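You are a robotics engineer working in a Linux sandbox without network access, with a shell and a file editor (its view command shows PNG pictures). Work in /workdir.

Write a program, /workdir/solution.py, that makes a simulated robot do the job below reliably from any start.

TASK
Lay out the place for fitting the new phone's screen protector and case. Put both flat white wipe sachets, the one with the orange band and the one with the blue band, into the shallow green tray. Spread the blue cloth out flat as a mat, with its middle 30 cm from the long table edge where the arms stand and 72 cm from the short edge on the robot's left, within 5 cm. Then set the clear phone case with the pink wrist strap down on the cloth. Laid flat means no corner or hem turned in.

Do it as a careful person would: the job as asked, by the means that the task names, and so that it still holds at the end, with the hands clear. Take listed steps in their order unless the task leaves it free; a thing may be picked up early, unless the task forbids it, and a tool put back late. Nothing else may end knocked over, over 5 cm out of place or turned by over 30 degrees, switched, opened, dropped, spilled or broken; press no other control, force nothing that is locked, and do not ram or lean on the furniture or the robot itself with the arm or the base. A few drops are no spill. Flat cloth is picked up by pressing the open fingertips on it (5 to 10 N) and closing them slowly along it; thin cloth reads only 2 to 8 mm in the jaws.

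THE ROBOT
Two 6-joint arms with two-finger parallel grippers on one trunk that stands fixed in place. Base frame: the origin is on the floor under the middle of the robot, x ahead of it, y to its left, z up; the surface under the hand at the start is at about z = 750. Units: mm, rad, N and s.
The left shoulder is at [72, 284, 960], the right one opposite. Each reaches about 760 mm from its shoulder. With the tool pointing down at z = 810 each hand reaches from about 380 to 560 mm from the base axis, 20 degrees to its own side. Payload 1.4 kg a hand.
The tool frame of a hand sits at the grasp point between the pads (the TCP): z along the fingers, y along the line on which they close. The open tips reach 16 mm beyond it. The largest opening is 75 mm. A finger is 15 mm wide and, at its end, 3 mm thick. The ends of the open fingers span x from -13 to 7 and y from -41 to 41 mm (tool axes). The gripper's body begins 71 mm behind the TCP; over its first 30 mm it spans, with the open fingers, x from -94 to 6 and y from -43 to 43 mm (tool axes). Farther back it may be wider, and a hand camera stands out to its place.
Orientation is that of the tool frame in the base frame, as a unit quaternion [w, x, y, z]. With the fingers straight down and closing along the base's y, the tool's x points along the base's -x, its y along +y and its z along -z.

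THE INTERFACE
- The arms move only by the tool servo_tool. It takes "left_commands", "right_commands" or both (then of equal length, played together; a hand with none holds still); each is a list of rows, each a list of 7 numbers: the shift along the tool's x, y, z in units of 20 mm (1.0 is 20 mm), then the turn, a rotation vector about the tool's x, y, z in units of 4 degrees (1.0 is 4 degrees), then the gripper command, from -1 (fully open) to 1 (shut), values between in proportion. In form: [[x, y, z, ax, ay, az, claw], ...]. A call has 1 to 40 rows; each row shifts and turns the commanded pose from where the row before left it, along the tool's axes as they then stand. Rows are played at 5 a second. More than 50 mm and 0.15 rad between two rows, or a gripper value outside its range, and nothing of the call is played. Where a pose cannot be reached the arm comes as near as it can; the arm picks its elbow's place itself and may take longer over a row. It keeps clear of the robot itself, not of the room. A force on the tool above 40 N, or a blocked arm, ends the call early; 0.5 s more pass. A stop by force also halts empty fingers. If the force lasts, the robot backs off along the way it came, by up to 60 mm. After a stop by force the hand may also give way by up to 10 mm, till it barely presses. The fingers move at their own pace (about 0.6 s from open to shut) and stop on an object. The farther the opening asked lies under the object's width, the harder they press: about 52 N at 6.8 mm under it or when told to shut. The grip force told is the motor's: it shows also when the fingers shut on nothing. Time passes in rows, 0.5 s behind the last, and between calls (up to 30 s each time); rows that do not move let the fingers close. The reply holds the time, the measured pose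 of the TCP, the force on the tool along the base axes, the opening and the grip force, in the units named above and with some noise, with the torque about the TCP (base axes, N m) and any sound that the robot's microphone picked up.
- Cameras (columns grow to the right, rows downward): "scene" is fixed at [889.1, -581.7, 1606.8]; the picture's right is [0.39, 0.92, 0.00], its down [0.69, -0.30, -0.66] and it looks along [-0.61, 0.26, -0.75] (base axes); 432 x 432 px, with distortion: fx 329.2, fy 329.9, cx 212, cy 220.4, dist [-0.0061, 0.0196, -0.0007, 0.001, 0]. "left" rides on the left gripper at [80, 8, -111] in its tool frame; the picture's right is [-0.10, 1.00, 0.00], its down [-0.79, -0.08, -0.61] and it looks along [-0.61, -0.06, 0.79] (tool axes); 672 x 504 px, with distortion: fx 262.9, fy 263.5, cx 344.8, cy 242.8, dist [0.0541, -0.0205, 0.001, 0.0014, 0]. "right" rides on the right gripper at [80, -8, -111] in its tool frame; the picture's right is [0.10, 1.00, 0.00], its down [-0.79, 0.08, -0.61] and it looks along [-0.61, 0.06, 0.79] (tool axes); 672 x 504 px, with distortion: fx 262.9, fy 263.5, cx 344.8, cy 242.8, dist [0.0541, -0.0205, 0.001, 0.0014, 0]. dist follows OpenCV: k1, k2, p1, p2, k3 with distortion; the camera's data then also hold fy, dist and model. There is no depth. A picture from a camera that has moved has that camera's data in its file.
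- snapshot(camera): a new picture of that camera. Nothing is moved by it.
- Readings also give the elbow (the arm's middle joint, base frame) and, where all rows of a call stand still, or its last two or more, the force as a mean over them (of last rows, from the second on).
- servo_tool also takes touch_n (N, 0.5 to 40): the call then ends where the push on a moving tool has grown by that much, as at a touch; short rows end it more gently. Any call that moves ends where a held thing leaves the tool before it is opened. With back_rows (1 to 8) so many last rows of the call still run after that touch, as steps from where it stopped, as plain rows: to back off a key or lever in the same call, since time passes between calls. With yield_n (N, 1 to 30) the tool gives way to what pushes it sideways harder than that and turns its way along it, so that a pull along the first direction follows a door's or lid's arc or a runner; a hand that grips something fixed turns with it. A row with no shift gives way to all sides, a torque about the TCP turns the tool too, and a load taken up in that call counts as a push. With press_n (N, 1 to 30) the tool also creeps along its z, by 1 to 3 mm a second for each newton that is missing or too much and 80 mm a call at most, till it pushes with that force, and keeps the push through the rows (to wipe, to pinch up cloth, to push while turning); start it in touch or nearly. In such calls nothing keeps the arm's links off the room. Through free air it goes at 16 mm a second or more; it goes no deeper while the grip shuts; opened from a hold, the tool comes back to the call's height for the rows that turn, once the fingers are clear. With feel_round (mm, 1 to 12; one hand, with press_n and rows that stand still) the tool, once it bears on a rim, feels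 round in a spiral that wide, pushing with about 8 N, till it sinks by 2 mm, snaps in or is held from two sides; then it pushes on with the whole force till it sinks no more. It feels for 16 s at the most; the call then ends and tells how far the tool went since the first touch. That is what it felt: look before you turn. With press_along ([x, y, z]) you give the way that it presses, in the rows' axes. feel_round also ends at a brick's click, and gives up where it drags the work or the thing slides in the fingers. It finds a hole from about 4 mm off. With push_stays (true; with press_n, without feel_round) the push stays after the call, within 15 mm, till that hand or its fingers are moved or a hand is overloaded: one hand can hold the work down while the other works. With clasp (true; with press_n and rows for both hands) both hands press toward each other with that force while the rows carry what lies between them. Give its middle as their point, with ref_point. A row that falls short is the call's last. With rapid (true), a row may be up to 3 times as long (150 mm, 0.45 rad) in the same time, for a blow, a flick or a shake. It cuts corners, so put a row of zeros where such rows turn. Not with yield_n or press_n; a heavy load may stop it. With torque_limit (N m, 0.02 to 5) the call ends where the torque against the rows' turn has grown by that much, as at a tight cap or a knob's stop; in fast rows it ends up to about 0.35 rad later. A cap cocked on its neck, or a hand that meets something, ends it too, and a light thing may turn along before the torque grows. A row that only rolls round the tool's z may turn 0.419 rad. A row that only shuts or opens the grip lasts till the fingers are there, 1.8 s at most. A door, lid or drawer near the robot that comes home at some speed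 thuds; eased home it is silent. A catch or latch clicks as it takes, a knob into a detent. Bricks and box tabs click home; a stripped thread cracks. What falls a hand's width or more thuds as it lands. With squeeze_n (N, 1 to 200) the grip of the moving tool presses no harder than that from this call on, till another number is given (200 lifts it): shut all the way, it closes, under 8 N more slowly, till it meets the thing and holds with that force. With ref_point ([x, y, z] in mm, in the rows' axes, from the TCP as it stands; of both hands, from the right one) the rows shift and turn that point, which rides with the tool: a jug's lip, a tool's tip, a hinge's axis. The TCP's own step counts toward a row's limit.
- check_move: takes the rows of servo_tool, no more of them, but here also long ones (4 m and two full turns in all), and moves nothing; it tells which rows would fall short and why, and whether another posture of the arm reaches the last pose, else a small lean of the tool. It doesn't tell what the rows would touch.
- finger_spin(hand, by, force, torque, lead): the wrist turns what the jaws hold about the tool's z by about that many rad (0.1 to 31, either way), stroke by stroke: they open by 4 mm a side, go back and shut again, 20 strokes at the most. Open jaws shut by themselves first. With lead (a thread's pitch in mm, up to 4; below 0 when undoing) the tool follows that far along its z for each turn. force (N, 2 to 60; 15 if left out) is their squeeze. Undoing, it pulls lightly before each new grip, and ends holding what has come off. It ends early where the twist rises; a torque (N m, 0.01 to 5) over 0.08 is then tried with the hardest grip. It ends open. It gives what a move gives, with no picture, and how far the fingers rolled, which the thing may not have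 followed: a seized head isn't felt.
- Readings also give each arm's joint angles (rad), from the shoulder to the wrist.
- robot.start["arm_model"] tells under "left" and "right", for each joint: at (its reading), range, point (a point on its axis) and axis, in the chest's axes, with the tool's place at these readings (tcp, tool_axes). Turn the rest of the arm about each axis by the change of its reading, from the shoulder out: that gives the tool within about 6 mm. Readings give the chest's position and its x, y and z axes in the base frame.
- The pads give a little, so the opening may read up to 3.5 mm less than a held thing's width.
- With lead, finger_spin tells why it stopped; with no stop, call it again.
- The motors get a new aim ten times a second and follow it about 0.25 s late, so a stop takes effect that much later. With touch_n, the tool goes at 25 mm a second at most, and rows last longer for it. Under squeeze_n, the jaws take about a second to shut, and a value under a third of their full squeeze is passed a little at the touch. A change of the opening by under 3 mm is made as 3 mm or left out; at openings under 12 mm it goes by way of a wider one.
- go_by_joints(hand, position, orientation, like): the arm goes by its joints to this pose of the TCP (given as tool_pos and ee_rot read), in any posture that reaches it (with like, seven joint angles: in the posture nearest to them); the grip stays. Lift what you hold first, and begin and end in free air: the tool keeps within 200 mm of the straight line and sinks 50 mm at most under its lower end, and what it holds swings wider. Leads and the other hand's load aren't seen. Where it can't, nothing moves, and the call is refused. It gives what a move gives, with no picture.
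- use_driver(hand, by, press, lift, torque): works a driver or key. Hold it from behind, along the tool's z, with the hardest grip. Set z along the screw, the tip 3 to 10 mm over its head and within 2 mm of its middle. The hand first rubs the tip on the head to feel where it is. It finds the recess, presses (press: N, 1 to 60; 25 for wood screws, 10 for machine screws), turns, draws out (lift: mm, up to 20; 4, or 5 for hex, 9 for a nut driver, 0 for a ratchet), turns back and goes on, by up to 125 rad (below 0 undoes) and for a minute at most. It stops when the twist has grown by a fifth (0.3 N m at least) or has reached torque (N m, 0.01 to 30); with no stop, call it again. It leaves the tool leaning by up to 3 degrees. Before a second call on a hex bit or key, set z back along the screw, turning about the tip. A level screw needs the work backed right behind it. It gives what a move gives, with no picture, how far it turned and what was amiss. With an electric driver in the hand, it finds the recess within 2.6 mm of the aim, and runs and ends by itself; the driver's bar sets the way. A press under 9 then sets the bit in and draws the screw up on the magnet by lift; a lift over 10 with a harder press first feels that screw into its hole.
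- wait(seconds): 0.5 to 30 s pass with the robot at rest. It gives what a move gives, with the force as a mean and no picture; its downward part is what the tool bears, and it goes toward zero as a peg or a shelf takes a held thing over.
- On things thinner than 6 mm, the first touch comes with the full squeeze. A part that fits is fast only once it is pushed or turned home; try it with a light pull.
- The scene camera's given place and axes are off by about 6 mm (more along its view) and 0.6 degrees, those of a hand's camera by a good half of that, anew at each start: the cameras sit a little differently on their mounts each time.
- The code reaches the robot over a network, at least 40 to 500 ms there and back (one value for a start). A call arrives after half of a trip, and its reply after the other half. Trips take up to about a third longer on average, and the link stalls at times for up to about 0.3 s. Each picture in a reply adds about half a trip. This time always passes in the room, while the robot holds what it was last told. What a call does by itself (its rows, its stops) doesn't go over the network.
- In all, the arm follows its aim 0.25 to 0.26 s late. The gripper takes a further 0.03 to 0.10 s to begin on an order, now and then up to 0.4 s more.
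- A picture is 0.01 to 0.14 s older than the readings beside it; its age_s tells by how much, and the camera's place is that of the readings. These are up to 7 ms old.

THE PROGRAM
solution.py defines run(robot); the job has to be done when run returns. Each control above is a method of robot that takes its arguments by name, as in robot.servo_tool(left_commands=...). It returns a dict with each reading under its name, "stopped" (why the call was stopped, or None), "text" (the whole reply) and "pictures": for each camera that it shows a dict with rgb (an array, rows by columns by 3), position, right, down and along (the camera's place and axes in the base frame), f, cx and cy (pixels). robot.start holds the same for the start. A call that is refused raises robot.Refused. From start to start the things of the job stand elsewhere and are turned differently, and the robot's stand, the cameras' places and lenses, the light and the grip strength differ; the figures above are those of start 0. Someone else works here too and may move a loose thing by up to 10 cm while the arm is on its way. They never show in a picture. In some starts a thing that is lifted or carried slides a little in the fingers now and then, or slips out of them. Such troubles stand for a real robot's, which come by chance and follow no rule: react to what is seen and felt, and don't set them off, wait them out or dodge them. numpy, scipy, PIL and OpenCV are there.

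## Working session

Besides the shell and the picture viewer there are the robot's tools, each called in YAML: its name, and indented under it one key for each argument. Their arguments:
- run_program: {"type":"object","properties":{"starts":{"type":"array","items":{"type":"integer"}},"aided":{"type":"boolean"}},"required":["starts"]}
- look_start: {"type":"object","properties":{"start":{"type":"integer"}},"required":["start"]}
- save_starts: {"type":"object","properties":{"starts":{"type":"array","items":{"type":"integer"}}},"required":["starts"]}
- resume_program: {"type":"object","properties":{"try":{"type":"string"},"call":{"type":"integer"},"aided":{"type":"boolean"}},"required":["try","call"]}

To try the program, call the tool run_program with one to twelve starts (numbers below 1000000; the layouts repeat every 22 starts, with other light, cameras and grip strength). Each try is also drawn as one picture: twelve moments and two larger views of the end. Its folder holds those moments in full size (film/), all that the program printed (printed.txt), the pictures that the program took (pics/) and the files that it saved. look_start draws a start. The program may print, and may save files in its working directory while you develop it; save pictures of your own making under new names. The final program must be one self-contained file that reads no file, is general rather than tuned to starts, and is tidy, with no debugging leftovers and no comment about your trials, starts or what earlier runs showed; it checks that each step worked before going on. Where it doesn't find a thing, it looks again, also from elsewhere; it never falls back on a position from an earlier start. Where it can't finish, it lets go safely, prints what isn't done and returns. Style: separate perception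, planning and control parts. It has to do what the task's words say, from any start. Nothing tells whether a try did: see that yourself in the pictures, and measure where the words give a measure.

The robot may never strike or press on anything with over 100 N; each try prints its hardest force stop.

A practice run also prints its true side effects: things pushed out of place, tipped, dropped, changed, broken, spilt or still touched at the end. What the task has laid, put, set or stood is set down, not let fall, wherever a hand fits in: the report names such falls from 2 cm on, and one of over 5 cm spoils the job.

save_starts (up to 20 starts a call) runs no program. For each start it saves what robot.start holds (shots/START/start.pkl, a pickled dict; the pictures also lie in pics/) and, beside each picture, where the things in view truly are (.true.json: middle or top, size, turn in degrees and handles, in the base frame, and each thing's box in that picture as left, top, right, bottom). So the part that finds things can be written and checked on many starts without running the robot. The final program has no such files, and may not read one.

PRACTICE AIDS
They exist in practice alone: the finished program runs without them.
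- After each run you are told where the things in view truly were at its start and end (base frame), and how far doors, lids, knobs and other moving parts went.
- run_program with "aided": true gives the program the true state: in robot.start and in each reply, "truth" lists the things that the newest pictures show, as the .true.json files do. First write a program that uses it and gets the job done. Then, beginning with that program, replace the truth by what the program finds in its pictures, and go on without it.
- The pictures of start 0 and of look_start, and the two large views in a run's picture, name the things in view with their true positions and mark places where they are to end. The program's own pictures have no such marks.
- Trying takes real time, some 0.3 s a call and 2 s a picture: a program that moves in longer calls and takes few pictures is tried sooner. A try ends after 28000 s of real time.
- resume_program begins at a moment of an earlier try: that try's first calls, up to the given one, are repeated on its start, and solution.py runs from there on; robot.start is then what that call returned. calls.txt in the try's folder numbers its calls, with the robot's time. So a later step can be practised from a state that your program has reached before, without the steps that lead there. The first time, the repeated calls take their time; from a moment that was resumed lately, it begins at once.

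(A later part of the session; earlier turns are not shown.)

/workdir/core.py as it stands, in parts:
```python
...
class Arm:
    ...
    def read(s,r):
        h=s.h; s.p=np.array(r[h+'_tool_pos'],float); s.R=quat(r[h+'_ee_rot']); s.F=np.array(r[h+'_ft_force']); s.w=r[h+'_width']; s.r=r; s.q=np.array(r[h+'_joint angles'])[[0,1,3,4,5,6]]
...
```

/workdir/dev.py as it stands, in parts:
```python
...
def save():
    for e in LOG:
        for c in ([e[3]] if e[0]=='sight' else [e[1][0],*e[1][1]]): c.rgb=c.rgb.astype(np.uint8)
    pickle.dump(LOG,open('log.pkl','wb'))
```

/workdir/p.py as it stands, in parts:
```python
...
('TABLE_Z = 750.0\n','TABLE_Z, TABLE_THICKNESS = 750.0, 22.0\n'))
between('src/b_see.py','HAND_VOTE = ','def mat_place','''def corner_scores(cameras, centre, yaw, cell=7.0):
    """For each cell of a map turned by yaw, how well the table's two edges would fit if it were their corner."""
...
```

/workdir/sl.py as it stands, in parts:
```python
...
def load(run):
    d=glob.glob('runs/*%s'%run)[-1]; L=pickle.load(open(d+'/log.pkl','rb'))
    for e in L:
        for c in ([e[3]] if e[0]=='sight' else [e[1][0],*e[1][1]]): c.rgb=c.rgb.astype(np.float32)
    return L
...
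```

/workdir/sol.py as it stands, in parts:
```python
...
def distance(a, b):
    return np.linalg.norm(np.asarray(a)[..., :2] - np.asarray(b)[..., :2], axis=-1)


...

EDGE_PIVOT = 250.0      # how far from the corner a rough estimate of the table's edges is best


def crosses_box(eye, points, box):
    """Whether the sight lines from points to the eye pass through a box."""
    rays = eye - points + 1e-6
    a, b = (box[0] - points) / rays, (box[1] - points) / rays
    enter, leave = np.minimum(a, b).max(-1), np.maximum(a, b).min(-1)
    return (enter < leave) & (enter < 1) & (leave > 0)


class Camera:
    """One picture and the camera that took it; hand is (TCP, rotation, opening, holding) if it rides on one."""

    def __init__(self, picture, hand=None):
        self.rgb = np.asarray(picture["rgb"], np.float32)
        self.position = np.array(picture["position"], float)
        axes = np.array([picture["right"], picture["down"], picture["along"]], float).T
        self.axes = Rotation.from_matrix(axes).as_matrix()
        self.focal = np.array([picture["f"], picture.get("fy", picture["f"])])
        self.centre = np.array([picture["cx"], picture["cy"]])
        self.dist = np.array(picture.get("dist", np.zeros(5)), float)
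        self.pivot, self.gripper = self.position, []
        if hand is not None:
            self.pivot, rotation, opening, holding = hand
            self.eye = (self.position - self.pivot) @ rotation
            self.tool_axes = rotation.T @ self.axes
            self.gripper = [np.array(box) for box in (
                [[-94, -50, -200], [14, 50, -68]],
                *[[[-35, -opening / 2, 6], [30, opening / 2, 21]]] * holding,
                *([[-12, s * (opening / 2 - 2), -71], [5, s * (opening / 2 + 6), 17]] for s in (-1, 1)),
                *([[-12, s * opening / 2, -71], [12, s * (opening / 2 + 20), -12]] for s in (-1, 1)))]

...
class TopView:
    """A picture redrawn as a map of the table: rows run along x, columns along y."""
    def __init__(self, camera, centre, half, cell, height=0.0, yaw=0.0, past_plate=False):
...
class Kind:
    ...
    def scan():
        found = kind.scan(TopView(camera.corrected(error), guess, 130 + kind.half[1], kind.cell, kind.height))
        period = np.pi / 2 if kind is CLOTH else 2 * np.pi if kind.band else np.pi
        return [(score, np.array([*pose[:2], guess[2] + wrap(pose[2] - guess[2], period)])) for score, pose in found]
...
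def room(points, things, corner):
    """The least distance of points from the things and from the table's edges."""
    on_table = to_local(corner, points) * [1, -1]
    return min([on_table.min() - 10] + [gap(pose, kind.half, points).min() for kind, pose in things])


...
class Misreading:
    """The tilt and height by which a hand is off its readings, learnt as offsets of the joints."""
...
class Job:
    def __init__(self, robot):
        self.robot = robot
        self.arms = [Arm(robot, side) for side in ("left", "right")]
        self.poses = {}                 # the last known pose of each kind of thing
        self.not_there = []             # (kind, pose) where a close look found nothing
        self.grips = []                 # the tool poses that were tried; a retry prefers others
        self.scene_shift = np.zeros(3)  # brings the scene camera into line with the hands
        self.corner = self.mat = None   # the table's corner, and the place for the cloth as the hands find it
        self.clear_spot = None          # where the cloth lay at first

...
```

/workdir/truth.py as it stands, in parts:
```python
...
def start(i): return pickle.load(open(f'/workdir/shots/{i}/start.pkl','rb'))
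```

```bash
cd /workdir && sed -n 470,600p solution.py; cat > /tmp/rep.py <<'E'
import sys,json,numpy as np
sys.path.insert(0,'/workdir')
import sol
from PIL import Image
def cam(p):
    j=json.load(open(p+'.json')); j['rgb']=np.array(Image.open(p+'.png').convert('RGB')); return sol.Camera(j)
for n in ['004_scene','050_scene','125_scene','131_scene','234_scene','247_scene','248_scene','249_scene','278_scene']:
    c=cam('/workdir/runs/041_start2214/pics/'+n)
    print(n)
    for k in sol.KINDS:
        f=k.scan(sol.TopView(c,(440,-30),(400,680),k.cell,k.height))
        print('  ',k.name[:24].ljust(25),k.least,k.sure,[(round(float(s),2),p[:2].round().astype(int).tolist()) for s,p in f])
E
python /tmp/rep.py
```

```text
CLOTH = Kind("cloth", CLOTH_HALF, scan_cloth, 4.0, 1.0, 0.2, 0.4)
CASE = Kind("case", CASE_HALF, scan_case, 3.0, 11.0, 0.12, 0.3,
            outline(CASE_HALF, 12, 12, 18, 0.15), root_pink, 1.5, 0.6, 1.5 * DEG)
SACHETS = (DRY, WET)
KINDS = (*SACHETS, TRAY, CLOTH, CASE)

# A measured pose, the camera's error that goes with it and its covariance, and
# the shares of the outline that are in view and that were found.
Sighting = namedtuple("Sighting", "pose error covariance in_view found")


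def place_outline(kind, pose, camera):
    """The outline's points and outward normals in the base frame."""
    points = to_world(pose, kind.outline[:, :2])
    normals = to_world(np.array([0, 0, pose[2]]), kind.outline[:, 2:4])
    facing = ((camera.position[:2] - points) * normals).sum(1) > 0
    heights = np.where(facing, kind.outline[:, 4], kind.outline[:, 5])
    return np.c_[points, TABLE_Z + heights], np.c_[normals, np.zeros(len(normals))]


def find_edges(image, camera, points, normals, reach, line):
    """The strongest edge (or thin line) within reach of each outline point, searched across the outline.

    Returns its pixels, the direction across, the pixels per mm there and whether it is clear.
    """
    pixels = camera.project(points)
    along = camera.project(points + np.cross([0, 0, 1], normals)) - pixels
    across = along[:, ::-1] * [-1, 1] / (np.linalg.norm(along, axis=1, keepdims=True) + 1e-9)
    scale = ((camera.project(points + normals) - pixels) * across).sum(1)
    across, scale = across * np.sign(scale)[:, None], np.abs(scale)
    offsets = np.maximum(scale * reach, 1.5)[:, None] * np.linspace(-1, 1, 61)

    def sample(shift):
        at = pixels[:, None] + (offsets + shift)[..., None] * across[:, None]
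        return map_coordinates(image, [at[..., 1], at[..., 0]], order=1, mode="nearest")
    flank = np.maximum(3 * scale, 2)[:, None]
    response = sample(0) - (sample(flank) + sample(-flank)) / 2 if line else sample(-0.75) - sample(0.75)
    peak, strength = response.argmax(1), response.max(1)
    beside_peak = np.abs(offsets - offsets[np.arange(len(peak)), peak][:, None]) < 2
    weights = np.clip(response - 0.7 * strength[:, None], 0, None) * beside_peak + 1e-9
    edges = pixels + across * ((offsets * weights).sum(1) / weights.sum(1))[:, None]
    return edges, across, scale, (strength > 0.2) & (peak > 0) & (peak < 60)


def fit_outline(camera, kind, pose, error, spread, reaches):
    """Fit a thing's outline to the picture, together with the camera's error of tilt and height."""
    image = cv2.GaussianBlur(kind.contrast(camera.rgb), (0, 0), 0.8)
    state = prior = np.r_[pose, error]
    weights = np.r_[0.01, 0.01, 0.5, 0.7 * kind.slack ** 2 / np.array(spread)]
    for reach in np.array(reaches) + kind.slack:
        guess = camera.corrected(state[3:])
        points, normals = place_outline(kind, state[:3], guess)
        edges, across, scale, clear = find_edges(image, guess, points, normals, reach, kind is CASE)
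        in_view = guess.sees(points)
        used = clear & in_view
        if used.sum() < 12:
            return None
        tolerance = np.maximum(kind.slack * scale[used], 0.8)
        outlying = max(0.5, reach / 4 / max(kind.slack, 1))

        def offsets(trial):
            moved = camera.corrected(trial[3:])
            return ((moved.project(place_outline(kind, trial[:3], moved)[0]) - edges) * across).sum(1)[used] / tolerance

        def misfit(trial):
            off = offsets(trial) / outlying
            return np.r_[outlying * np.sign(off) * np.sqrt(np.log1p(off ** 2)), weights * (trial - prior)]
        best = least_squares(misfit, state, x_scale=[1, 1, 0.02, 0.01, 0.01, 1], max_nfev=15)
        state = best.x
    covariance = 0.25 * np.linalg.pinv(best.jac.T @ best.jac)[3:, 3:]
    return Sighting(state[:3], state[3:], covariance, in_view.mean(), (np.abs(offsets(state)) < 1).sum() / len(points))


def has_band(camera, kind, pose):
    """Whether the sachet at this pose bears the band of its kind."""
    view = TopView(camera, to_world(pose, [0, 17.5]), (24, 6), 1.5, kind.height, pose[2])
    return view.seen.mean() > 0.3 and np.percentile(kind.band(view.rgb)[view.seen], 70) > 0.12


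def leaning(camera, seen, error):
    """The sighting of a thing whose fit shows a tilt of its own, as when it rests on the tray's wall."""
    fitted, true = camera.corrected(seen.error), camera.corrected(error)
    middle = true.position + true.axes @ fitted.axes.T @ ([*seen.pose[:2], TABLE_Z] - fitted.position)
    if -8 < middle[2] - TABLE_Z < 25:
        return seen._replace(pose=np.array([*middle[:2], seen.pose[2]]), error=error, covariance=None)
    return None


def best_fit(camera, kind, starts, error, spread):
    """The best plausible fit of a thing's outline from any of these poses, or None."""
    best = None
    for pose, reaches in itertools.product(starts, ((10, 6, 3, 2, 1), (26, 18, 12, 7, 4, 2, 1))):
        seen = fit_outline(camera, kind, pose, error, spread, reaches)
        if not seen or seen.found < max(0.33, kind.share * seen.in_view, best.found if best else 0):
            continue
        if kind.band and not has_band(camera.corrected(seen.error), kind, seen.pose):
            continue
        if (np.abs(seen.error - error) < 4 * spread).all():
            best = seen
        elif kind.band and seen.found > 0.7:
            best = leaning(camera, seen, error) or best
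        if best and best.found > 0.85 * best.in_view:
            break
    return best


def measure(camera, kind, guess, error, spread):
    """The sighting of a thing at or near the pose where it is expected, or None."""
    def scan():
        found = kind.scan(TopView(camera.corrected(error), guess, 130 + kind.half[1], kind.cell, kind.height))
        period = np.pi / 2 if kind is CLOTH else 2 * np.pi if kind.band else np.pi
        return [(score, np.array([*pose[:2], guess[2] + wrap(pose[2] - guess[2], period)])) for score, pose in found]
    if kind.outline is None:    # where the cloth is expected, a glimpse of one corner will do
        scored = [(score + 0.2 * (distance(pose, guess) < 20), pose) for score, pose in scan()]
        poses = cheapest((-score, pose) for score, pose in scored if score > kind.sure)
        return Sighting(poses[0], error, None, 0, 0) if poses else None
    near = best_fit(camera, kind, [guess], error, spread)
    if near and near.found > 0.85 * near.in_view:
        return near
    scanned = scan()
    fits = [near, best_fit(camera, kind, [pose for _, pose in scanned], error, spread)]
    score, pose = scanned[0]
    in_view = camera.corrected(error).sees(place_outline(kind, pose, camera)[0]).mean()
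    rough = Sighting(pose, error, None, in_view, 0) if score > kind.sure and in_view > 0.75 and not kind.band else None
    return max(filter(None, fits), key=lambda seen: seen.found, default=rough)


# ------------------------------------------------------------------ planning

HAND_POINTS = np.array([[x, side * y, z] for side in (-1, 0, 1) for x, y, z in (
    (-3, 41, 16), (6, 52, -40), (6, 58, -71), (-45, 50, -71), (-94, 45, -71), (70, 22, -90), (104, 22, -115))])
004_scene
   sachet with the orange b  0.1 0.4 [(0.1, [247, 442]), (0.0, [712, -674]), (0.0, [823, 616])]
   sachet with the blue ban  0.1 0.4 [(0.33, [676, -683]), (0.03, [715, -650]), (0.01, [127, -53])]
   tray                      0.25 0.4 [(0.61, [376, 350]), (0.34, [388, 402]), (0.3, [324, 370])]
   cloth                     0.2 0.4 [(0.33, [360, -10]), (0.24, [344, 38]), (0.23, [308, -14])]
   case                      0.12 0.3 [(0.06, [337, -419]), (0.05, [499, -365]), (0.05, [478, -428])]
050_scene
   sachet with the orange b  0.1 0.4 [(0.11, [247, 442]), (0.0, [688, -701]), (0.0, [814, 640])]
   sachet with the blue ban  0.1 0.4 [(0.33, [676, -683]), (0.03, [715, -650]), (0.01, [127, 115])]
   tray                      0.25 0.4 [(0.61, [376, 350]), (0.34, [388, 402]), (0.3, [324, 374])]
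   cloth                     0.2 0.4 [(0.33, [364, -10]), (0.24, [312, -14]), (0.24, [348, 38])]
   case                      0.12 0.3 [(0.06, [337, -422]), (0.06, [499, -395]), (0.05, [493, -341])]
125_scene
   sachet with the orange b  0.1 0.4 [(0.0, [697, -686]), (0.0, [823, 616]), (0.0, [112, 139])]
   sachet with the blue ban  0.1 0.4 [(0.32, [676, -683]), (0.13, [352, 373]), (0.03, [715, -650])]
   tray                      0.25 0.4 [(0.62, [376, 346]), (0.33, [388, 402]), (0.3, [324, 370])]
   cloth                     0.2 0.4 [(0.33, [360, -10]), (0.24, [344, 38]), (0.22, [308, -14])]
   case                      0.12 0.3 [(0.06, [337, -422]), (0.06, [499, -365]), (0.05, [571, 433])]
131_scene
   sachet with the orange b  0.1 0.4 [(0.0, [712, -674]), (0.0, [823, 616]), (0.0, [112, 139])]
   sachet with the blue ban  0.1 0.4 [(0.33, [676, -683]), (0.11, [352, 373]), (0.03, [715, -650])]
   tray                      0.25 0.4 [(0.63, [376, 346]), (0.34, [388, 402]), (0.3, [324, 370])]
   cloth                     0.2 0.4 [(0.32, [360, -10]), (0.23, [344, 38]), (0.22, [308, -14])]
   case                      0.12 0.3 [(0.06, [337, -422]), (0.06, [499, -368]), (0.06, [571, 433])]
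234_scene
   sachet with the orange b  0.1 0.4 [(0.0, [703, -680]), (0.0, [823, 616]), (0.0, [112, 139])]
   sachet with the blue ban  0.1 0.4 [(0.45, [394, 307]), (0.33, [676, -683]), (0.13, [352, 373])]
   tray                      0.25 0.4 [(0.63, [376, 346]), (0.34, [388, 402]), (0.32, [324, 370])]
   cloth                     0.2 0.4 [(0.34, [496, -174]), (0.22, [444, -174]), (0.21, [472, -386])]
   case                      0.12 0.3 [(0.06, [337, -422]), (0.05, [499, -392]), (0.05, [469, -437])]
247_scene
   sachet with the orange b  0.1 0.4 [(0.0, [700, -686]), (0.0, [823, 616]), (0.0, [40, -710])]
   sachet with the blue ban  0.1 0.4 [(0.45, [391, 310]), (0.32, [676, -683]), (0.1, [352, 373])]
   tray                      0.25 0.4 [(0.62, [376, 346]), (0.34, [388, 402]), (0.3, [324, 370])]
   cloth                     0.2 0.4 [(0.34, [496, -174]), (0.21, [444, -170]), (0.21, [824, 402])]
   case                      0.12 0.3 [(0.06, [337, -422]), (0.05, [499, -365]), (0.05, [478, -428])]
248_scene
   sachet with the orange b  0.1 0.4 [(0.0, [697, -689]), (0.0, [823, 616]), (0.0, [112, 160])]
   sachet with the blue ban  0.1 0.4 [(0.45, [391, 310]), (0.33, [676, -683]), (0.11, [352, 373])]
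   tray                      0.25 0.4 [(0.61, [376, 346]), (0.35, [388, 402]), (0.3, [324, 370])]
   cloth                     0.2 0.4 [(0.35, [496, -186]), (0.22, [448, -170]), (0.21, [824, 402])]
   case                      0.12 0.3 [(0.06, [499, -365]), (0.06, [337, -422]), (0.06, [478, -428])]
249_scene
   sachet with the orange b  0.1 0.4 [(0.0, [703, -686]), (0.0, [823, 616]), (0.0, [40, -710])]
   sachet with the blue ban  0.1 0.4 [(0.46, [391, 310]), (0.33, [676, -683]), (0.11, [352, 373])]
   tray                      0.25 0.4 [(0.62, [376, 346]), (0.32, [388, 402]), (0.31, [324, 370])]
   cloth                     0.2 0.4 [(0.35, [496, -174]), (0.21, [444, -174]), (0.21, [824, 402])]
   case                      0.12 0.3 [(0.07, [337, -422]), (0.06, [499, -365]), (0.06, [478, -428])]
278_scene
   sachet with the orange b  0.1 0.4 [(0.0, [700, -689]), (0.0, [823, 616]), (0.0, [40, -710])]
   sachet with the blue ban  0.1 0.4 [(0.46, [391, 310]), (0.33, [676, -683]), (0.1, [352, 373])]
   tray                      0.25 0.4 [(0.62, [376, 346]), (0.31, [388, 402]), (0.29, [324, 370])]
   cloth                     0.2 0.4 [(0.34, [496, -186]), (0.22, [448, -170]), (0.21, [268, 238])]
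   case                      0.12 0.3 [(0.06, [337, -422]), (0.06, [499, -395]), (0.06, [469, -437])]
```

```bash
cd /workdir && ls src; cat build.sh; ls shots | wc -l; ls runs | wc -l; nproc; cat > /tmp/cast.py <<'E'
import sys,json,glob,os,numpy as np
sys.path.insert(0,'/workdir')
import sol
from PIL import Image
def cam(p):
    j=json.load(open(p+'.json')); j['rgb']=np.array(Image.open(p+'.png').convert('RGB')); return sol.Camera(j)
seen={}
for d in sorted(glob.glob('/workdir/runs/*'))+sorted(glob.glob('/workdir/shots/*')):
    s=int(d.split('start')[-1]) if 'start' in d else int(os.path.basename(d))
    f=glob.glob(d+'/pics/000_scene.png')
    if f: seen[s]=d
print(len(seen))
rows=[]
for s,d in seen.items():
    row=[s]
    for n in ('scene','left','right'):
        c=cam(d+'/pics/000_'+n)
        v=sol.TopView(c,(450,-50),(220,400),5.0)
        px=v.rgb[v.seen]
        if len(px)<100: row+= [np.nan]*3; continue
        l=np.log(px+2)
        row+=[np.median(l[:,0]-l[:,1]),np.median(l[:,2]-l[:,1]),np.median(px[:,1])]
    rows.append(row)
rows=np.array(rows); np.save('/tmp/cast.npy',rows)
np.set_printoptions(precision=2,suppress=True,linewidth=160)
print(np.nanpercentile(rows[:,1:],[0,2,10,50,90,98,100],axis=0))
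o=np.argsort(rows[:,1]); print(rows[o[:6]]); print(rows[o[-6:]])
print(np.corrcoef(rows[:,[1,4,7]].T))
E
python /tmp/cast.py; ls shots/$(ls shots | head -1) shots/$(ls shots | head -1)/pics
```

```text
a_head.py
b_see.py
c_fit.py
d_plan.py
e_control.py
f_job.py
cat src/[a-z]_*.py > sol.py
102
125
2
146
[[-0.27 -0.21 28.07 -0.11 -0.24 20.77 -0.1  -0.17 27.21]
 [-0.11 -0.14 29.18 -0.07 -0.21 25.04 -0.07 -0.16 29.1 ]
 [-0.06 -0.1  32.95 -0.02 -0.15 28.05 -0.04 -0.14 31.78]
 [-0.01 -0.02 43.26  0.02 -0.09 33.68  0.01 -0.07 38.17]
 [ 0.04  0.03 59.24  0.07 -0.04 49.72  0.06 -0.02 48.08]
 [ 0.08  0.1  68.96  0.09  0.   54.08  0.09  0.01 57.59]
 [ 0.13  0.13 80.95  0.11  0.04 59.59  0.11  0.04 60.75]]
[[2214.     -0.27    0.11   44.73    0.07   -0.12   28.78    0.03   -0.1    31.71]
 [   2.     -0.18    0.07   43.47    0.03   -0.09   29.56    0.06   -0.09   31.81]
 [1118.     -0.11    0.09   51.55   -0.      0.     29.08    0.02    0.01   43.26]
 [1120.     -0.11    0.13   52.12    0.03   -0.07   31.87    0.03   -0.04   46.06]
 [  18.     -0.1     0.13   52.93    0.     -0.11   33.05   -0.     -0.09   36.1 ]
 [1106.     -0.1     0.1    50.87    0.03   -0.09   36.02    0.     -0.05   41.39]]
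[[22.    0.07 -0.1  45.5  -0.03 -0.09 47.49 -0.02 -0.12 30.44]
 [47.    0.07 -0.01 38.35  0.02 -0.04 27.92  0.02 -0.06 39.24]
 [74.    0.08 -0.03 42.6   0.02 -0.11 34.07  0.04 -0.1  29.38]
 [30.    0.08 -0.06 34.36  0.02 -0.06 30.81 -0.04 -0.04 35.07]
 [13.    0.1  -0.21 50.56  0.06 -0.13 48.16  0.05 -0.15 37.3 ]
 [91.    0.13 -0.08 43.2   0.07 -0.1  28.07  0.04 -0.08 39.42]]
[[1.   0.14 0.2 ]
 [0.14 1.   0.35]
 [0.2  0.35 1.  ]]
shots/0:
pics
start.pkl

shots/0/pics:
000_left.json
000_left.png
000_left.true.json
000_right.json
000_right.png
000_right.true.json
000_scene.json
000_scene.png
000_scene.true.json
```

```bash
cd /workdir && python -c "
import json;d=json.load(open('shots/0/pics/000_scene.true.json'));print(type(d));print(json.dumps(d)[:700])"; grep -n "Camera(" src/*.py; grep -n "def camera" -A14 src/e_control.py; grep -n "class Arm" -A26 src/e_control.py; cat > /tmp/cast2.py <<'E'
import sys,json,glob,os,numpy as np
sys.path.insert(0,'/workdir')
import sol
from PIL import Image
def cam(p):
    j=json.load(open(p+'.json')); j['rgb']=np.array(Image.open(p+'.png').convert('RGB')); return sol.Camera(j)
seen={}
for d in sorted(glob.glob('/workdir/runs/*'))+sorted(glob.glob('/workdir/shots/*')):
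    s=int(d.split('start')[-1]) if 'start' in d else int(os.path.basename(d))
    if glob.glob(d+'/pics/000_scene.png'): seen[s]=d
cloth={}
for d in glob.glob('/workdir/shots/*'):
    s=int(os.path.basename(d))
    for n in ('scene','left','right'):
        t=json.load(open(d+f'/pics/000_{n}.true.json'))
        t=t if isinstance(t,list) else t.get('things',t)
        for o in t:
            if 'cloth' in o['name']: cloth[s%22]=o['middle']
def chroma(px):
    l=np.log(px.reshape(-1,3)+2); return [np.median(l[:,0]-l[:,1]),np.median(l[:,2]-l[:,1])]
np.set_printoptions(precision=3,suppress=True,linewidth=160)
for n in ('scene','left','right'):
    rows=[]
    for s,d in seen.items():
        c=cam(d+'/pics/000_'+n)
        v=sol.TopView(c,cloth[s%22],60,3.0); px=v.rgb[v.seen]
        if len(px)<300: continue
        blue=px[np.log(px[:,2]+2)-np.log(px[:,0]+2)>0.3]
        if len(blue)<0.8*len(px): continue
        t=sol.TopView(c,(450,-50),(220,400),5.0)
        a=c.rgb.reshape(-1,3); g=a[:,1]
        ok=a[(a.max(1)<245)]
        hi=ok[ok.min(1)>np.percentile(ok.min(1),98)]
        mid=ok[(ok[:,1]>15)]
        rows.append([s,*chroma(blue),*chroma(t.rgb[t.seen]),*chroma(mid),*chroma(hi)])
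    r=np.array(rows); print(n,len(r),'median',np.median(r[:,1:],0)); print('  sd cloth',r[:,1:3].std(0))
    for name,i in (('table',3),('all',5),('bright',7)):
        print('  ',name,'resid',(r[:,1:3]-r[:,i:i+2]).std(0),'max',np.abs((r[:,1:3]-r[:,i:i+2])-np.median(r[:,1:3]-r[:,i:i+2],0)).max(0))
    print(r[np.argsort(r[:,1])[[0,1,2,-2,-1]]])
E
python /tmp/cast2.py
```

```text
<class 'dict'>
{"time_s": 0.0, "things": [{"name": "dry wipe sachet", "centre": [372.0, 95.0, 751.0], "size": [55.0, 50.0, 3.0], "yaw": 150.0, "tilt": 0, "foot_top_z": [750.0, 753.0], "box": [323, 213, 340, 227]}, {"name": "fitting tray", "centre": [465.0, -35.0, 756.0], "size": [97.0, 185.0, 12.0], "yaw": 143.0, "tilt": 0, "foot_top_z": [750.0, 761.0], "box": [286, 234, 348, 271]}, {"name": "wet wipe sachet", "centre": [301.0, -40.0, 751.0], "size": [55.0, 50.0, 3.0], "yaw": 33.0, "tilt": 0, "foot_top_z": [750.0, 753.0], "box": [277, 210, 297, 225]}, {"name": "microfibre cloth", "centre": [178.0, -252.0, 751.0], "corners": [[184.0, -355.0, 751.0], [280.0, -243.0, 751.0], [170.0, -144.0, 751.0], [74.0, -25
src/e_control.py:182:        return Camera(picture, (self.tcp, self.rotation, self.width, self.taken_at is not None))
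src/f_job.py:32:        return Camera(picture).moved(np.eye(3), 0, self.scene_shift)
178:    def camera(self):
179-        """A picture from the hand, once the soft joints have come to rest."""
180-        self._read(self.robot.wait(seconds=0.5))
181-        picture = self.robot.snapshot(camera=self.side)["pictures"][self.side]
182-        return Camera(picture, (self.tcp, self.rotation, self.width, self.taken_at is not None))
183-
184-    def corrected(self, camera):
185-        return camera.corrected(self.misreading.at(self.joints))
186-
187-    def sight(self, camera, kind, guess):
188-        """The pose of a thing in a picture of this hand, or None. A good fit also tells how the hand truly stands."""
189-        seen = measure(camera, kind, guess, self.misreading.at(self.joints), self.misreading.spread(self.joints))
190-        if seen and seen.found > 0.45 and seen.covariance is not None:
191-            doubt = np.diag(np.array([1, 1, 100]) * kind.trust) ** 2
192-            self.misreading.learn(self.joints, seen.error, seen.covariance + doubt)
39:class Arm:
40-    """Moves one hand to tool poses. Each move starts from the readings, as the soft joints trail their aim."""
41-
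42-    def __init__(self, robot, side):
43-        self.robot, self.side = robot, side
44-        self.chain = Chain(robot.start, side)
45-        self.misreading = Misreading(self.chain)
46-        self.taken_at = None    # the tool pose at which the hand took what it holds
47-        self._read(robot.start)
48-        self.opening = min(self.width, OPEN)
49-
50-    def _read(self, reply):
51-        w, x, y, z = reply[f"{self.side}_ee_rot"]
52-        self.tcp = np.array(reply[f"{self.side}_tool_pos"], float)
53-        self.rotation = Rotation.from_quat([x, y, z, w]).as_matrix()
54-        self.joints = np.array(reply[f"{self.side}_joint angles"], float)[self.chain.moving]
55-        self.width = reply[f"{self.side}_width"]
56-        self.stopped = reply["stopped"]
57-        if "left the tool" in (self.stopped or ""):
58-            self.taken_at = None
59-
60-    @property
61-    def tool(self):
62-        """The best estimate of the hand's true pose."""
63-        error = self.misreading.at(self.joints)
64-        return tool_pose(self.tcp + [0, 0, error[2]], turn([error[0], error[1], 0]) @ self.rotation)
65-Traceback (most recent call last):
  File "/tmp/cast2.py", line 18, in <module>
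    if 'cloth' in o['name']: cloth[s%22]=o['middle']
                                         ~^^^^^^^^^^
KeyError: 'middle'
```

```bash
cd /workdir && sed -i "s/o\['middle'\]/o['centre']/" /tmp/cast2.py && python /tmp/cast2.py
```

```text
scene 145 median [-0.33   0.289 -0.009 -0.019  0.    -0.071 -0.031  0.014]
  sd cloth [0.054 0.04 ]
   table resid [0.049 0.041] max [0.128 0.159]
   all resid [0.044 0.031] max [0.105 0.093]
   bright resid [0.036 0.031] max [0.095 0.089]
[[2214.      -0.609    0.42    -0.273    0.106   -0.258    0.049   -0.229    0.079]
 [   2.      -0.476    0.373   -0.176    0.075   -0.16     0.      -0.191    0.122]
 [1118.      -0.457    0.381   -0.111    0.088   -0.099    0.026   -0.099    0.055]
 [1116.      -0.209    0.155    0.032   -0.143    0.032   -0.126    0.009   -0.045]
 [  22.      -0.158    0.172    0.069   -0.096    0.059   -0.098    0.043   -0.033]]
left 124 median [-0.376  0.311  0.02  -0.083  0.    -0.091 -0.032  0.   ]
  sd cloth [0.037 0.034]
   table resid [0.02  0.016] max [0.056 0.046]
   all resid [0.019 0.016] max [0.063 0.046]
   bright resid [0.019 0.023] max [0.07  0.099]
[[  64.      -0.494    0.368   -0.113   -0.003   -0.118   -0.018   -0.115    0.026]
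 [1112.      -0.478    0.354   -0.102    0.012   -0.094    0.      -0.082    0.022]
 [1103.      -0.462    0.381   -0.067    0.031   -0.084    0.03    -0.08     0.053]
 [  66.      -0.291    0.225    0.079   -0.166    0.061   -0.177    0.028   -0.07 ]
 [1105.      -0.26     0.203    0.108   -0.21     0.082   -0.204    0.058   -0.109]]
right 138 median [-0.395  0.314  0.014 -0.074  0.    -0.079 -0.031  0.   ]
  sd cloth [0.04  0.035]
   table resid [0.017 0.014] max [0.05  0.037]
   all resid [0.012 0.016] max [0.04  0.049]
   bright resid [0.018 0.055] max [0.048 0.142]
[[  77.      -0.502    0.389   -0.089    0.008   -0.099    0.      -0.118    0.068]
 [1112.      -0.493    0.393   -0.081    0.039   -0.089    0.029   -0.11     0.076]
 [2211.      -0.481    0.372   -0.064   -0.016   -0.08    -0.022   -0.121    0.066]
 [1116.      -0.293    0.225    0.1     -0.169    0.087   -0.172    0.078   -0.129]
 [2204.      -0.275    0.236    0.088   -0.152    0.081   -0.16     0.077   -0.196]]
```

```bash
cd /workdir && cp sol.py /workdir/sol_v41.py && cp -r src src_v41 && python - <<'E'
import re
def sub(path,a,b):
    s=open(path).read(); assert s.count(a)==1,(path,a,s.count(a)); open(path,'w').write(s.replace(a,b))
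sub('src/b_see.py','''EDGE_PIVOT = 250.0      # how far from the corner a rough estimate of the table's edges is best
''','''EDGE_PIVOT = 250.0      # how far from the corner a rough estimate of the table's edges is best
ROOM_TINT = np.array([0.0, 0.0, -0.08])     # log of red, green and blue over green: the room is slightly yellow


def white_balance(picture):
    """Gains for a camera's colour channels that take a strong cast out, judged by a picture of the whole room."""
    pixels = np.asarray(picture["rgb"], float).reshape(-1, 3)
    light = np.log(pixels[pixels[:, 1] >= np.median(pixels[:, 1]) / 2] + 2)
    cast = np.median(light - light[:, 1:2], axis=0) - ROOM_TINT
    cast -= np.clip(cast, -0.05, 0.05)
    return np.exp(cast.max() - cast)
''')
sub('src/b_see.py','''    def __init__(self, picture, hand=None):
        self.rgb = np.asarray(picture["rgb"], np.float32)
''','''    def __init__(self, picture, gains, hand=None):
        self.rgb = np.minimum(np.asarray(picture["rgb"]) * gains, 255).astype(np.float32)
''')
sub('src/e_control.py','''        self.misreading = Misreading(self.chain)
''','''        self.misreading = Misreading(self.chain)
        self.gains = white_balance(robot.start["pictures"][side])
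''')
sub('src/e_control.py','Camera(picture, (self.tcp,','Camera(picture, self.gains, (self.tcp,')
sub('src/f_job.py','Camera(picture).moved','Camera(picture, self.scene_gains).moved')
sub('src/f_job.py','''        self.poses = {}                 # the last''','''        self.scene_gains = white_balance(robot.start["pictures"]["scene"])
        self.poses = {}                 # the last''')
E
sh build.sh; python - <<'E'
import pickle,glob
print({tuple(sorted(pickle.load(open(f,'rb'))['pictures'])) for f in glob.glob('/workdir/shots/*/start.pkl')})
E
cat > /tmp/evb.py <<'E'
import sys,json,glob,os,numpy as np
sys.path.insert(0,'/workdir')
import sol
from PIL import Image
from multiprocessing import Pool
def pic(p):
    j=json.load(open(p+'.json')); j['rgb']=np.array(Image.open(p+'.png').convert('RGB')); return j
names={'dry wipe sachet':sol.DRY,'wet wipe sachet':sol.WET,'fitting tray':sol.TRAY,'microfibre cloth':sol.CLOTH,'clear phone case':sol.CASE}
truth={}
for d in glob.glob('/workdir/shots/*'):
    s=int(os.path.basename(d))
    for n in ('scene','left','right'):
        for o in json.load(open(d+f'/pics/000_{n}.true.json'))['things']:
            if o['name'] in names: truth[s%22,o['name']]=o['centre']
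jobs={}
for d in sorted(glob.glob('/workdir/runs/*')):
    f=sorted(glob.glob(d+'/pics/00[1-9]_scene.png'))
    if f and os.path.exists(d+'/pics/000_scene.png'): jobs[int(d.split('start')[-1])]=(d+'/pics/000_scene',f[0][:-4])
def one(item):
    s,(p0,p)=item
    g=sol.white_balance(pic(p0))
    if g.max()<1.02: return None
    out=[s,*g]
    for gains in (np.ones(3),g):
        c=sol.Camera(pic(p),gains)
        for n,k in names.items():
            f=k.scan(sol.TopView(c,(440,-30),(400,680),k.cell,k.height))
            out.append(max([sc for sc,po in f if sol.distance(po,truth[s%22,n])<35],default=0))
    return out
with Pool(2) as P: r=[x for x in P.map(one,list(jobs.items())) if x]
np.set_printoptions(precision=2,suppress=True,linewidth=170)
print(len(jobs),len(r)); print('start gains | dry wet tray cloth case before | after'); print(np.array(r))
E
time python /tmp/evb.py
```

```text
{('left', 'right', 'scene')}
82 11
start gains | dry wet tray cloth case before | after
[[  18.      1.03    1.03    1.      0.66    0.73    0.83    0.76    0.51    0.66    0.72    0.83    0.77    0.47]
 [  13.      1.      1.04    1.08    0.48    0.55    0.89    0.59    0.5     0.55    0.61    0.89    0.71    0.48]
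 [   2.      1.15    1.03    1.      0.28    0.43    0.49    0.58    0.24    0.59    0.59    0.57    0.79    0.45]
 [  70.      1.05    1.03    1.      0.65    0.      0.86    0.81    0.53    0.7     0.26    0.85    0.81    0.53]
 [  45.      1.      1.      1.02    0.7     0.67    0.84    0.81    0.45    0.72    0.68    0.84    0.82    0.49]
 [1100.      1.03    1.      1.      0.63    0.63    0.64    0.68    0.42    0.65    0.65    0.65    0.64    0.46]
 [1103.      1.03    1.      1.      0.32    0.42    0.64    0.58    0.44    0.38    0.46    0.65    0.61    0.55]
 [1112.      1.02    1.      1.      0.52    0.      0.6     0.73    0.29    0.55    0.25    0.6     0.74    0.38]
 [1118.      1.12    1.06    1.      0.59    0.5     0.62    0.55    0.38    0.66    0.57    0.63    0.8     0.45]
 [2214.      1.34    1.09    1.      0.1     0.      0.61    0.33    0.      0.7     0.29    0.67    0.74    0.5 ]
 [2216.      1.03    1.01    1.      0.59    0.51    0.58    0.63    0.42    0.61    0.54    0.59    0.6     0.46]]
real	1m1.519s
user	1m50.191s
sys	0m1.151s
```

save_starts:
  starts: [3000,3001,3002,3003,3004,3005,3006,3007,3008,3009,3010,3011,3012,3013,3014,3015,3016,3017,3018,3019]

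```text
shots/3000: start.pkl, pics/000_scene.true.json, pics/000_right.true.json, pics/000_left.true.json
shots/3001: start.pkl, pics/000_scene.true.json, pics/000_right.true.json, pics/000_left.true.json
shots/3002: start.pkl, pics/000_scene.true.json, pics/000_right.true.json, pics/000_left.true.json
shots/3003: start.pkl, pics/000_scene.true.json, pics/000_right.true.json, pics/000_left.true.json
shots/3004: start.pkl, pics/000_scene.true.json, pics/000_right.true.json, pics/000_left.true.json
shots/3005: start.pkl, pics/000_scene.true.json, pics/000_right.true.json, pics/000_left.true.json
shots/3006: start.pkl, pics/000_scene.true.json, pics/000_right.true.json, pics/000_left.true.json
shots/3007: start.pkl, pics/000_scene.true.json, pics/000_right.true.json, pics/000_left.true.json
shots/3008: start.pkl, pics/000_scene.true.json, pics/000_right.true.json, pics/000_left.true.json
shots/3009: start.pkl, pics/000_scene.true.json, pics/000_right.true.json, pics/000_left.true.json
shots/3010: start.pkl, pics/000_scene.true.json, pics/000_right.true.json, pics/000_left.true.json
shots/3011: start.pkl, pics/000_scene.true.json, pics/000_right.true.json, pics/000_left.true.json
shots/3012: start.pkl, pics/000_scene.true.json, pics/000_right.true.json, pics/000_left.true.json
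shots/3013: start.pkl, pics/000_scene.true.json, pics/000_right.true.json, pics/000_left.true.json
shots/3014: start.pkl, pics/000_scene.true.json, pics/000_right.true.json, pics/000_left.true.json
shots/3015: start.pkl, pics/000_scene.true.json, pics/000_right.true.json, pics/000_left.true.json
shots/3016: start.pkl, pics/000_scene.true.json, pics/000_right.true.json, pics/000_left.true.json
shots/3017: start.pkl, pics/000_scene.true.json, pics/000_right.true.json, pics/000_left.true.json
shots/3018: start.pkl, pics/000_scene.true.json, pics/000_right.true.json, pics/000_left.true.json
shots/3019: start.pkl, pics/000_scene.true.json, pics/000_right.true.json, pics/000_left.true.json
```

save_starts:
  starts: [3020,3021,3022,3023,3024,3025,3026,3027,3028,3029,3030,3031,3032,3033,3034,3035,3036,3037,3038,3039]

```text
shots/3020: start.pkl, pics/000_scene.true.json, pics/000_right.true.json, pics/000_left.true.json
shots/3021: start.pkl, pics/000_scene.true.json, pics/000_right.true.json, pics/000_left.true.json
shots/3022: start.pkl, pics/000_scene.true.json, pics/000_right.true.json, pics/000_left.true.json
shots/3023: start.pkl, pics/000_scene.true.json, pics/000_right.true.json, pics/000_left.true.json
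shots/3024: start.pkl, pics/000_scene.true.json, pics/000_right.true.json, pics/000_left.true.json
shots/3025: start.pkl, pics/000_scene.true.json, pics/000_right.true.json, pics/000_left.true.json
shots/3026: start.pkl, pics/000_scene.true.json, pics/000_right.true.json, pics/000_left.true.json
shots/3027: start.pkl, pics/000_scene.true.json, pics/000_right.true.json, pics/000_left.true.json
shots/3028: start.pkl, pics/000_scene.true.json, pics/000_right.true.json, pics/000_left.true.json
shots/3029: start.pkl, pics/000_scene.true.json, pics/000_right.true.json, pics/000_left.true.json
shots/3030: start.pkl, pics/000_scene.true.json, pics/000_right.true.json, pics/000_left.true.json
shots/3031: start.pkl, pics/000_scene.true.json, pics/000_right.true.json, pics/000_left.true.json
shots/3032: start.pkl, pics/000_scene.true.json, pics/000_right.true.json, pics/000_left.true.json
shots/3033: start.pkl, pics/000_scene.true.json, pics/000_right.true.json, pics/000_left.true.json
shots/3034: start.pkl, pics/000_scene.true.json, pics/000_right.true.json, pics/000_left.true.json
shots/3035: start.pkl, pics/000_scene.true.json, pics/000_right.true.json, pics/000_left.true.json
shots/3036: start.pkl, pics/000_scene.true.json, pics/000_right.true.json, pics/000_left.true.json
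shots/3037: start.pkl, pics/000_scene.true.json, pics/000_right.true.json, pics/000_left.true.json
shots/3038: start.pkl, pics/000_scene.true.json, pics/000_right.true.json, pics/000_left.true.json
shots/3039: start.pkl, pics/000_scene.true.json, pics/000_right.true.json, pics/000_left.true.json
```

save_starts:
  starts: [3040,3041,3042,3043,3044,3045,3046,3047,3048,3049,3050,3051,3052,3053,3054,3055,3056,3057,3058,3059]

```text
shots/3040: start.pkl, pics/000_scene.true.json, pics/000_right.true.json, pics/000_left.true.json
shots/3041: start.pkl, pics/000_scene.true.json, pics/000_right.true.json, pics/000_left.true.json
shots/3042: start.pkl, pics/000_scene.true.json, pics/000_right.true.json, pics/000_left.true.json
shots/3043: start.pkl, pics/000_scene.true.json, pics/000_right.true.json, pics/000_left.true.json
shots/3044: start.pkl, pics/000_scene.true.json, pics/000_right.true.json, pics/000_left.true.json
shots/3045: start.pkl, pics/000_scene.true.json, pics/000_right.true.json, pics/000_left.true.json
shots/3046: start.pkl, pics/000_scene.true.json, pics/000_right.true.json, pics/000_left.true.json
shots/3047: start.pkl, pics/000_scene.true.json, pics/000_right.true.json, pics/000_left.true.json
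shots/3048: start.pkl, pics/000_scene.true.json, pics/000_right.true.json, pics/000_left.true.json
shots/3049: start.pkl, pics/000_scene.true.json, pics/000_right.true.json, pics/000_left.true.json
shots/3050: start.pkl, pics/000_scene.true.json, pics/000_right.true.json, pics/000_left.true.json
shots/3051: start.pkl, pics/000_scene.true.json, pics/000_right.true.json, pics/000_left.true.json
shots/3052: start.pkl, pics/000_scene.true.json, pics/000_right.true.json, pics/000_left.true.json
shots/3053: start.pkl, pics/000_scene.true.json, pics/000_right.true.json, pics/000_left.true.json
shots/3054: start.pkl, pics/000_scene.true.json, pics/000_right.true.json, pics/000_left.true.json
shots/3055: start.pkl, pics/000_scene.true.json, pics/000_right.true.json, pics/000_left.true.json
shots/3056: start.pkl, pics/000_scene.true.json, pics/000_right.true.json, pics/000_left.true.json
shots/3057: start.pkl, pics/000_scene.true.json, pics/000_right.true.json, pics/000_left.true.json
shots/3058: start.pkl, pics/000_scene.true.json, pics/000_right.true.json, pics/000_left.true.json
shots/3059: start.pkl, pics/000_scene.true.json, pics/000_right.true.json, pics/000_left.true.json
```

save_starts:
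  starts: [3060,3061,3062,3063,3064,3065,3066,3067,3068,3069,3070,3071,3072,3073,3074,3075,3076,3077,3078,3079]

```text
shots/3060: start.pkl, pics/000_scene.true.json, pics/000_right.true.json, pics/000_left.true.json
shots/3061: start.pkl, pics/000_scene.true.json, pics/000_right.true.json, pics/000_left.true.json
shots/3062: start.pkl, pics/000_scene.true.json, pics/000_right.true.json, pics/000_left.true.json
shots/3063: start.pkl, pics/000_scene.true.json, pics/000_right.true.json, pics/000_left.true.json
shots/3064: start.pkl, pics/000_scene.true.json, pics/000_right.true.json, pics/000_left.true.json
shots/3065: start.pkl, pics/000_scene.true.json, pics/000_right.true.json, pics/000_left.true.json
shots/3066: start.pkl, pics/000_scene.true.json, pics/000_right.true.json, pics/000_left.true.json
shots/3067: start.pkl, pics/000_scene.true.json, pics/000_right.true.json, pics/000_left.true.json
shots/3068: start.pkl, pics/000_scene.true.json, pics/000_right.true.json, pics/000_left.true.json
shots/3069: start.pkl, pics/000_scene.true.json, pics/000_right.true.json, pics/000_left.true.json
shots/3070: start.pkl, pics/000_scene.true.json, pics/000_right.true.json, pics/000_left.true.json
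shots/3071: start.pkl, pics/000_scene.true.json, pics/000_right.true.json, pics/000_left.true.json
shots/3072: start.pkl, pics/000_scene.true.json, pics/000_right.true.json, pics/000_left.true.json
shots/3073: start.pkl, pics/000_scene.true.json, pics/000_right.true.json, pics/000_left.true.json
shots/3074: start.pkl, pics/000_scene.true.json, pics/000_right.true.json, pics/000_left.true.json
shots/3075: start.pkl, pics/000_scene.true.json, pics/000_right.true.json, pics/000_left.true.json
shots/3076: start.pkl, pics/000_scene.true.json, pics/000_right.true.json, pics/000_left.true.json
shots/3077: start.pkl, pics/000_scene.true.json, pics/000_right.true.json, pics/000_left.true.json
shots/3078: start.pkl, pics/000_scene.true.json, pics/000_right.true.json, pics/000_left.true.json
shots/3079: start.pkl, pics/000_scene.true.json, pics/000_right.true.json, pics/000_left.true.json
```

```bash
cd /workdir && cat > /tmp/ext.py <<'E'
import sys,json,glob,os,pickle,numpy as np,cv2
sys.path.insert(0,'/workdir')
import sol
rows=[]
for d in glob.glob('shots/*'):
    s=int(os.path.basename(d)); P=pickle.load(open(d+'/start.pkl','rb'))['pictures']
    row=[s]
    for n in ('scene','left','right'):
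        g=sol.white_balance(P[n]); a=np.asarray(P[n]['rgb'],np.float32)
        gr=a[...,1]; noise=np.median(np.abs(gr-cv2.GaussianBlur(gr,(0,0),1.2)))
        row+=[*g,np.median(gr),noise]
    rows.append(row)
r=np.array(rows); np.set_printoptions(precision=2,suppress=True,linewidth=170)
for i,n in ((1,'scene'),(6,'left'),(11,'right')):
    print(n,'median level, noise',np.median(r[:,i+3]),np.median(r[:,i+4]).round(2))
    print(' cast ',[(int(x[0]),x[i:i+3].round(2).tolist()) for x in r[np.argsort(-r[:,i:i+3].max(1))[:4]]])
    print(' dark ',[(int(x[0]),x[i+3]) for x in r[np.argsort(r[:,i+3])[:3]]],' light',[(int(x[0]),x[i+3]) for x in r[np.argsort(-r[:,i+3])[:3]]])
    print(' grain',[(int(x[0]),round(x[i+4],2)) for x in r[np.argsort(-r[:,i+4])[:3]]])
E
python /tmp/ext.py | sed 's/np.float64//g'; cp sol.py solution.py; awk 'length>120' solution.py; python -m pyflakes solution.py 2>&1 | head -3
```

```text
scene median level, noise 49.0 1.22
 cast  [(2, [1.15, 1.03, 1.0]), (3036, [1.11, 1.06, 1.0]), (3054, [1.0, 1.05, 1.11]), (13, [1.0, 1.04, 1.08])]
 dark  [(101, (33.0)), (71, (35.0)), (3014, (35.0))]  light [(73, (66.0)), (65, (63.0)), (3060, (62.0))]
 grain [(3003, (1.99)), (3079, (1.98)), (37, (1.95))]
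left median level, noise 53.0 0.87
 cast  [(3002, [1.11, 1.04, 1.0]), (97, [1.0, 1.0, 1.1]), (64, [1.1, 1.02, 1.0]), (3021, [1.0, 1.0, 1.09])]
 dark  [(3036, (36.0)), (36, (37.0)), (3012, (40.0))]  light [(3010, (90.0)), (3058, (84.0)), (3043, (73.0))]
 grain [(1, (1.61)), (3051, (1.61)), (96, (1.61))]
right median level, noise 48.0 0.93
 cast  [(3004, [1.11, 1.09, 1.0]), (3018, [1.0, 1.05, 1.1]), (23, [1.09, 1.06, 1.0]), (77, [1.08, 1.03, 1.0])]
 dark  [(3027, (26.0)), (22, (29.0)), (3058, (31.0))]  light [(10, (75.0)), (54, (67.0)), (89, (67.0))]
 grain [(3026, (1.69)), (2, (1.65)), (3060, (1.65))]
python3.13: No module named pyflakes
```

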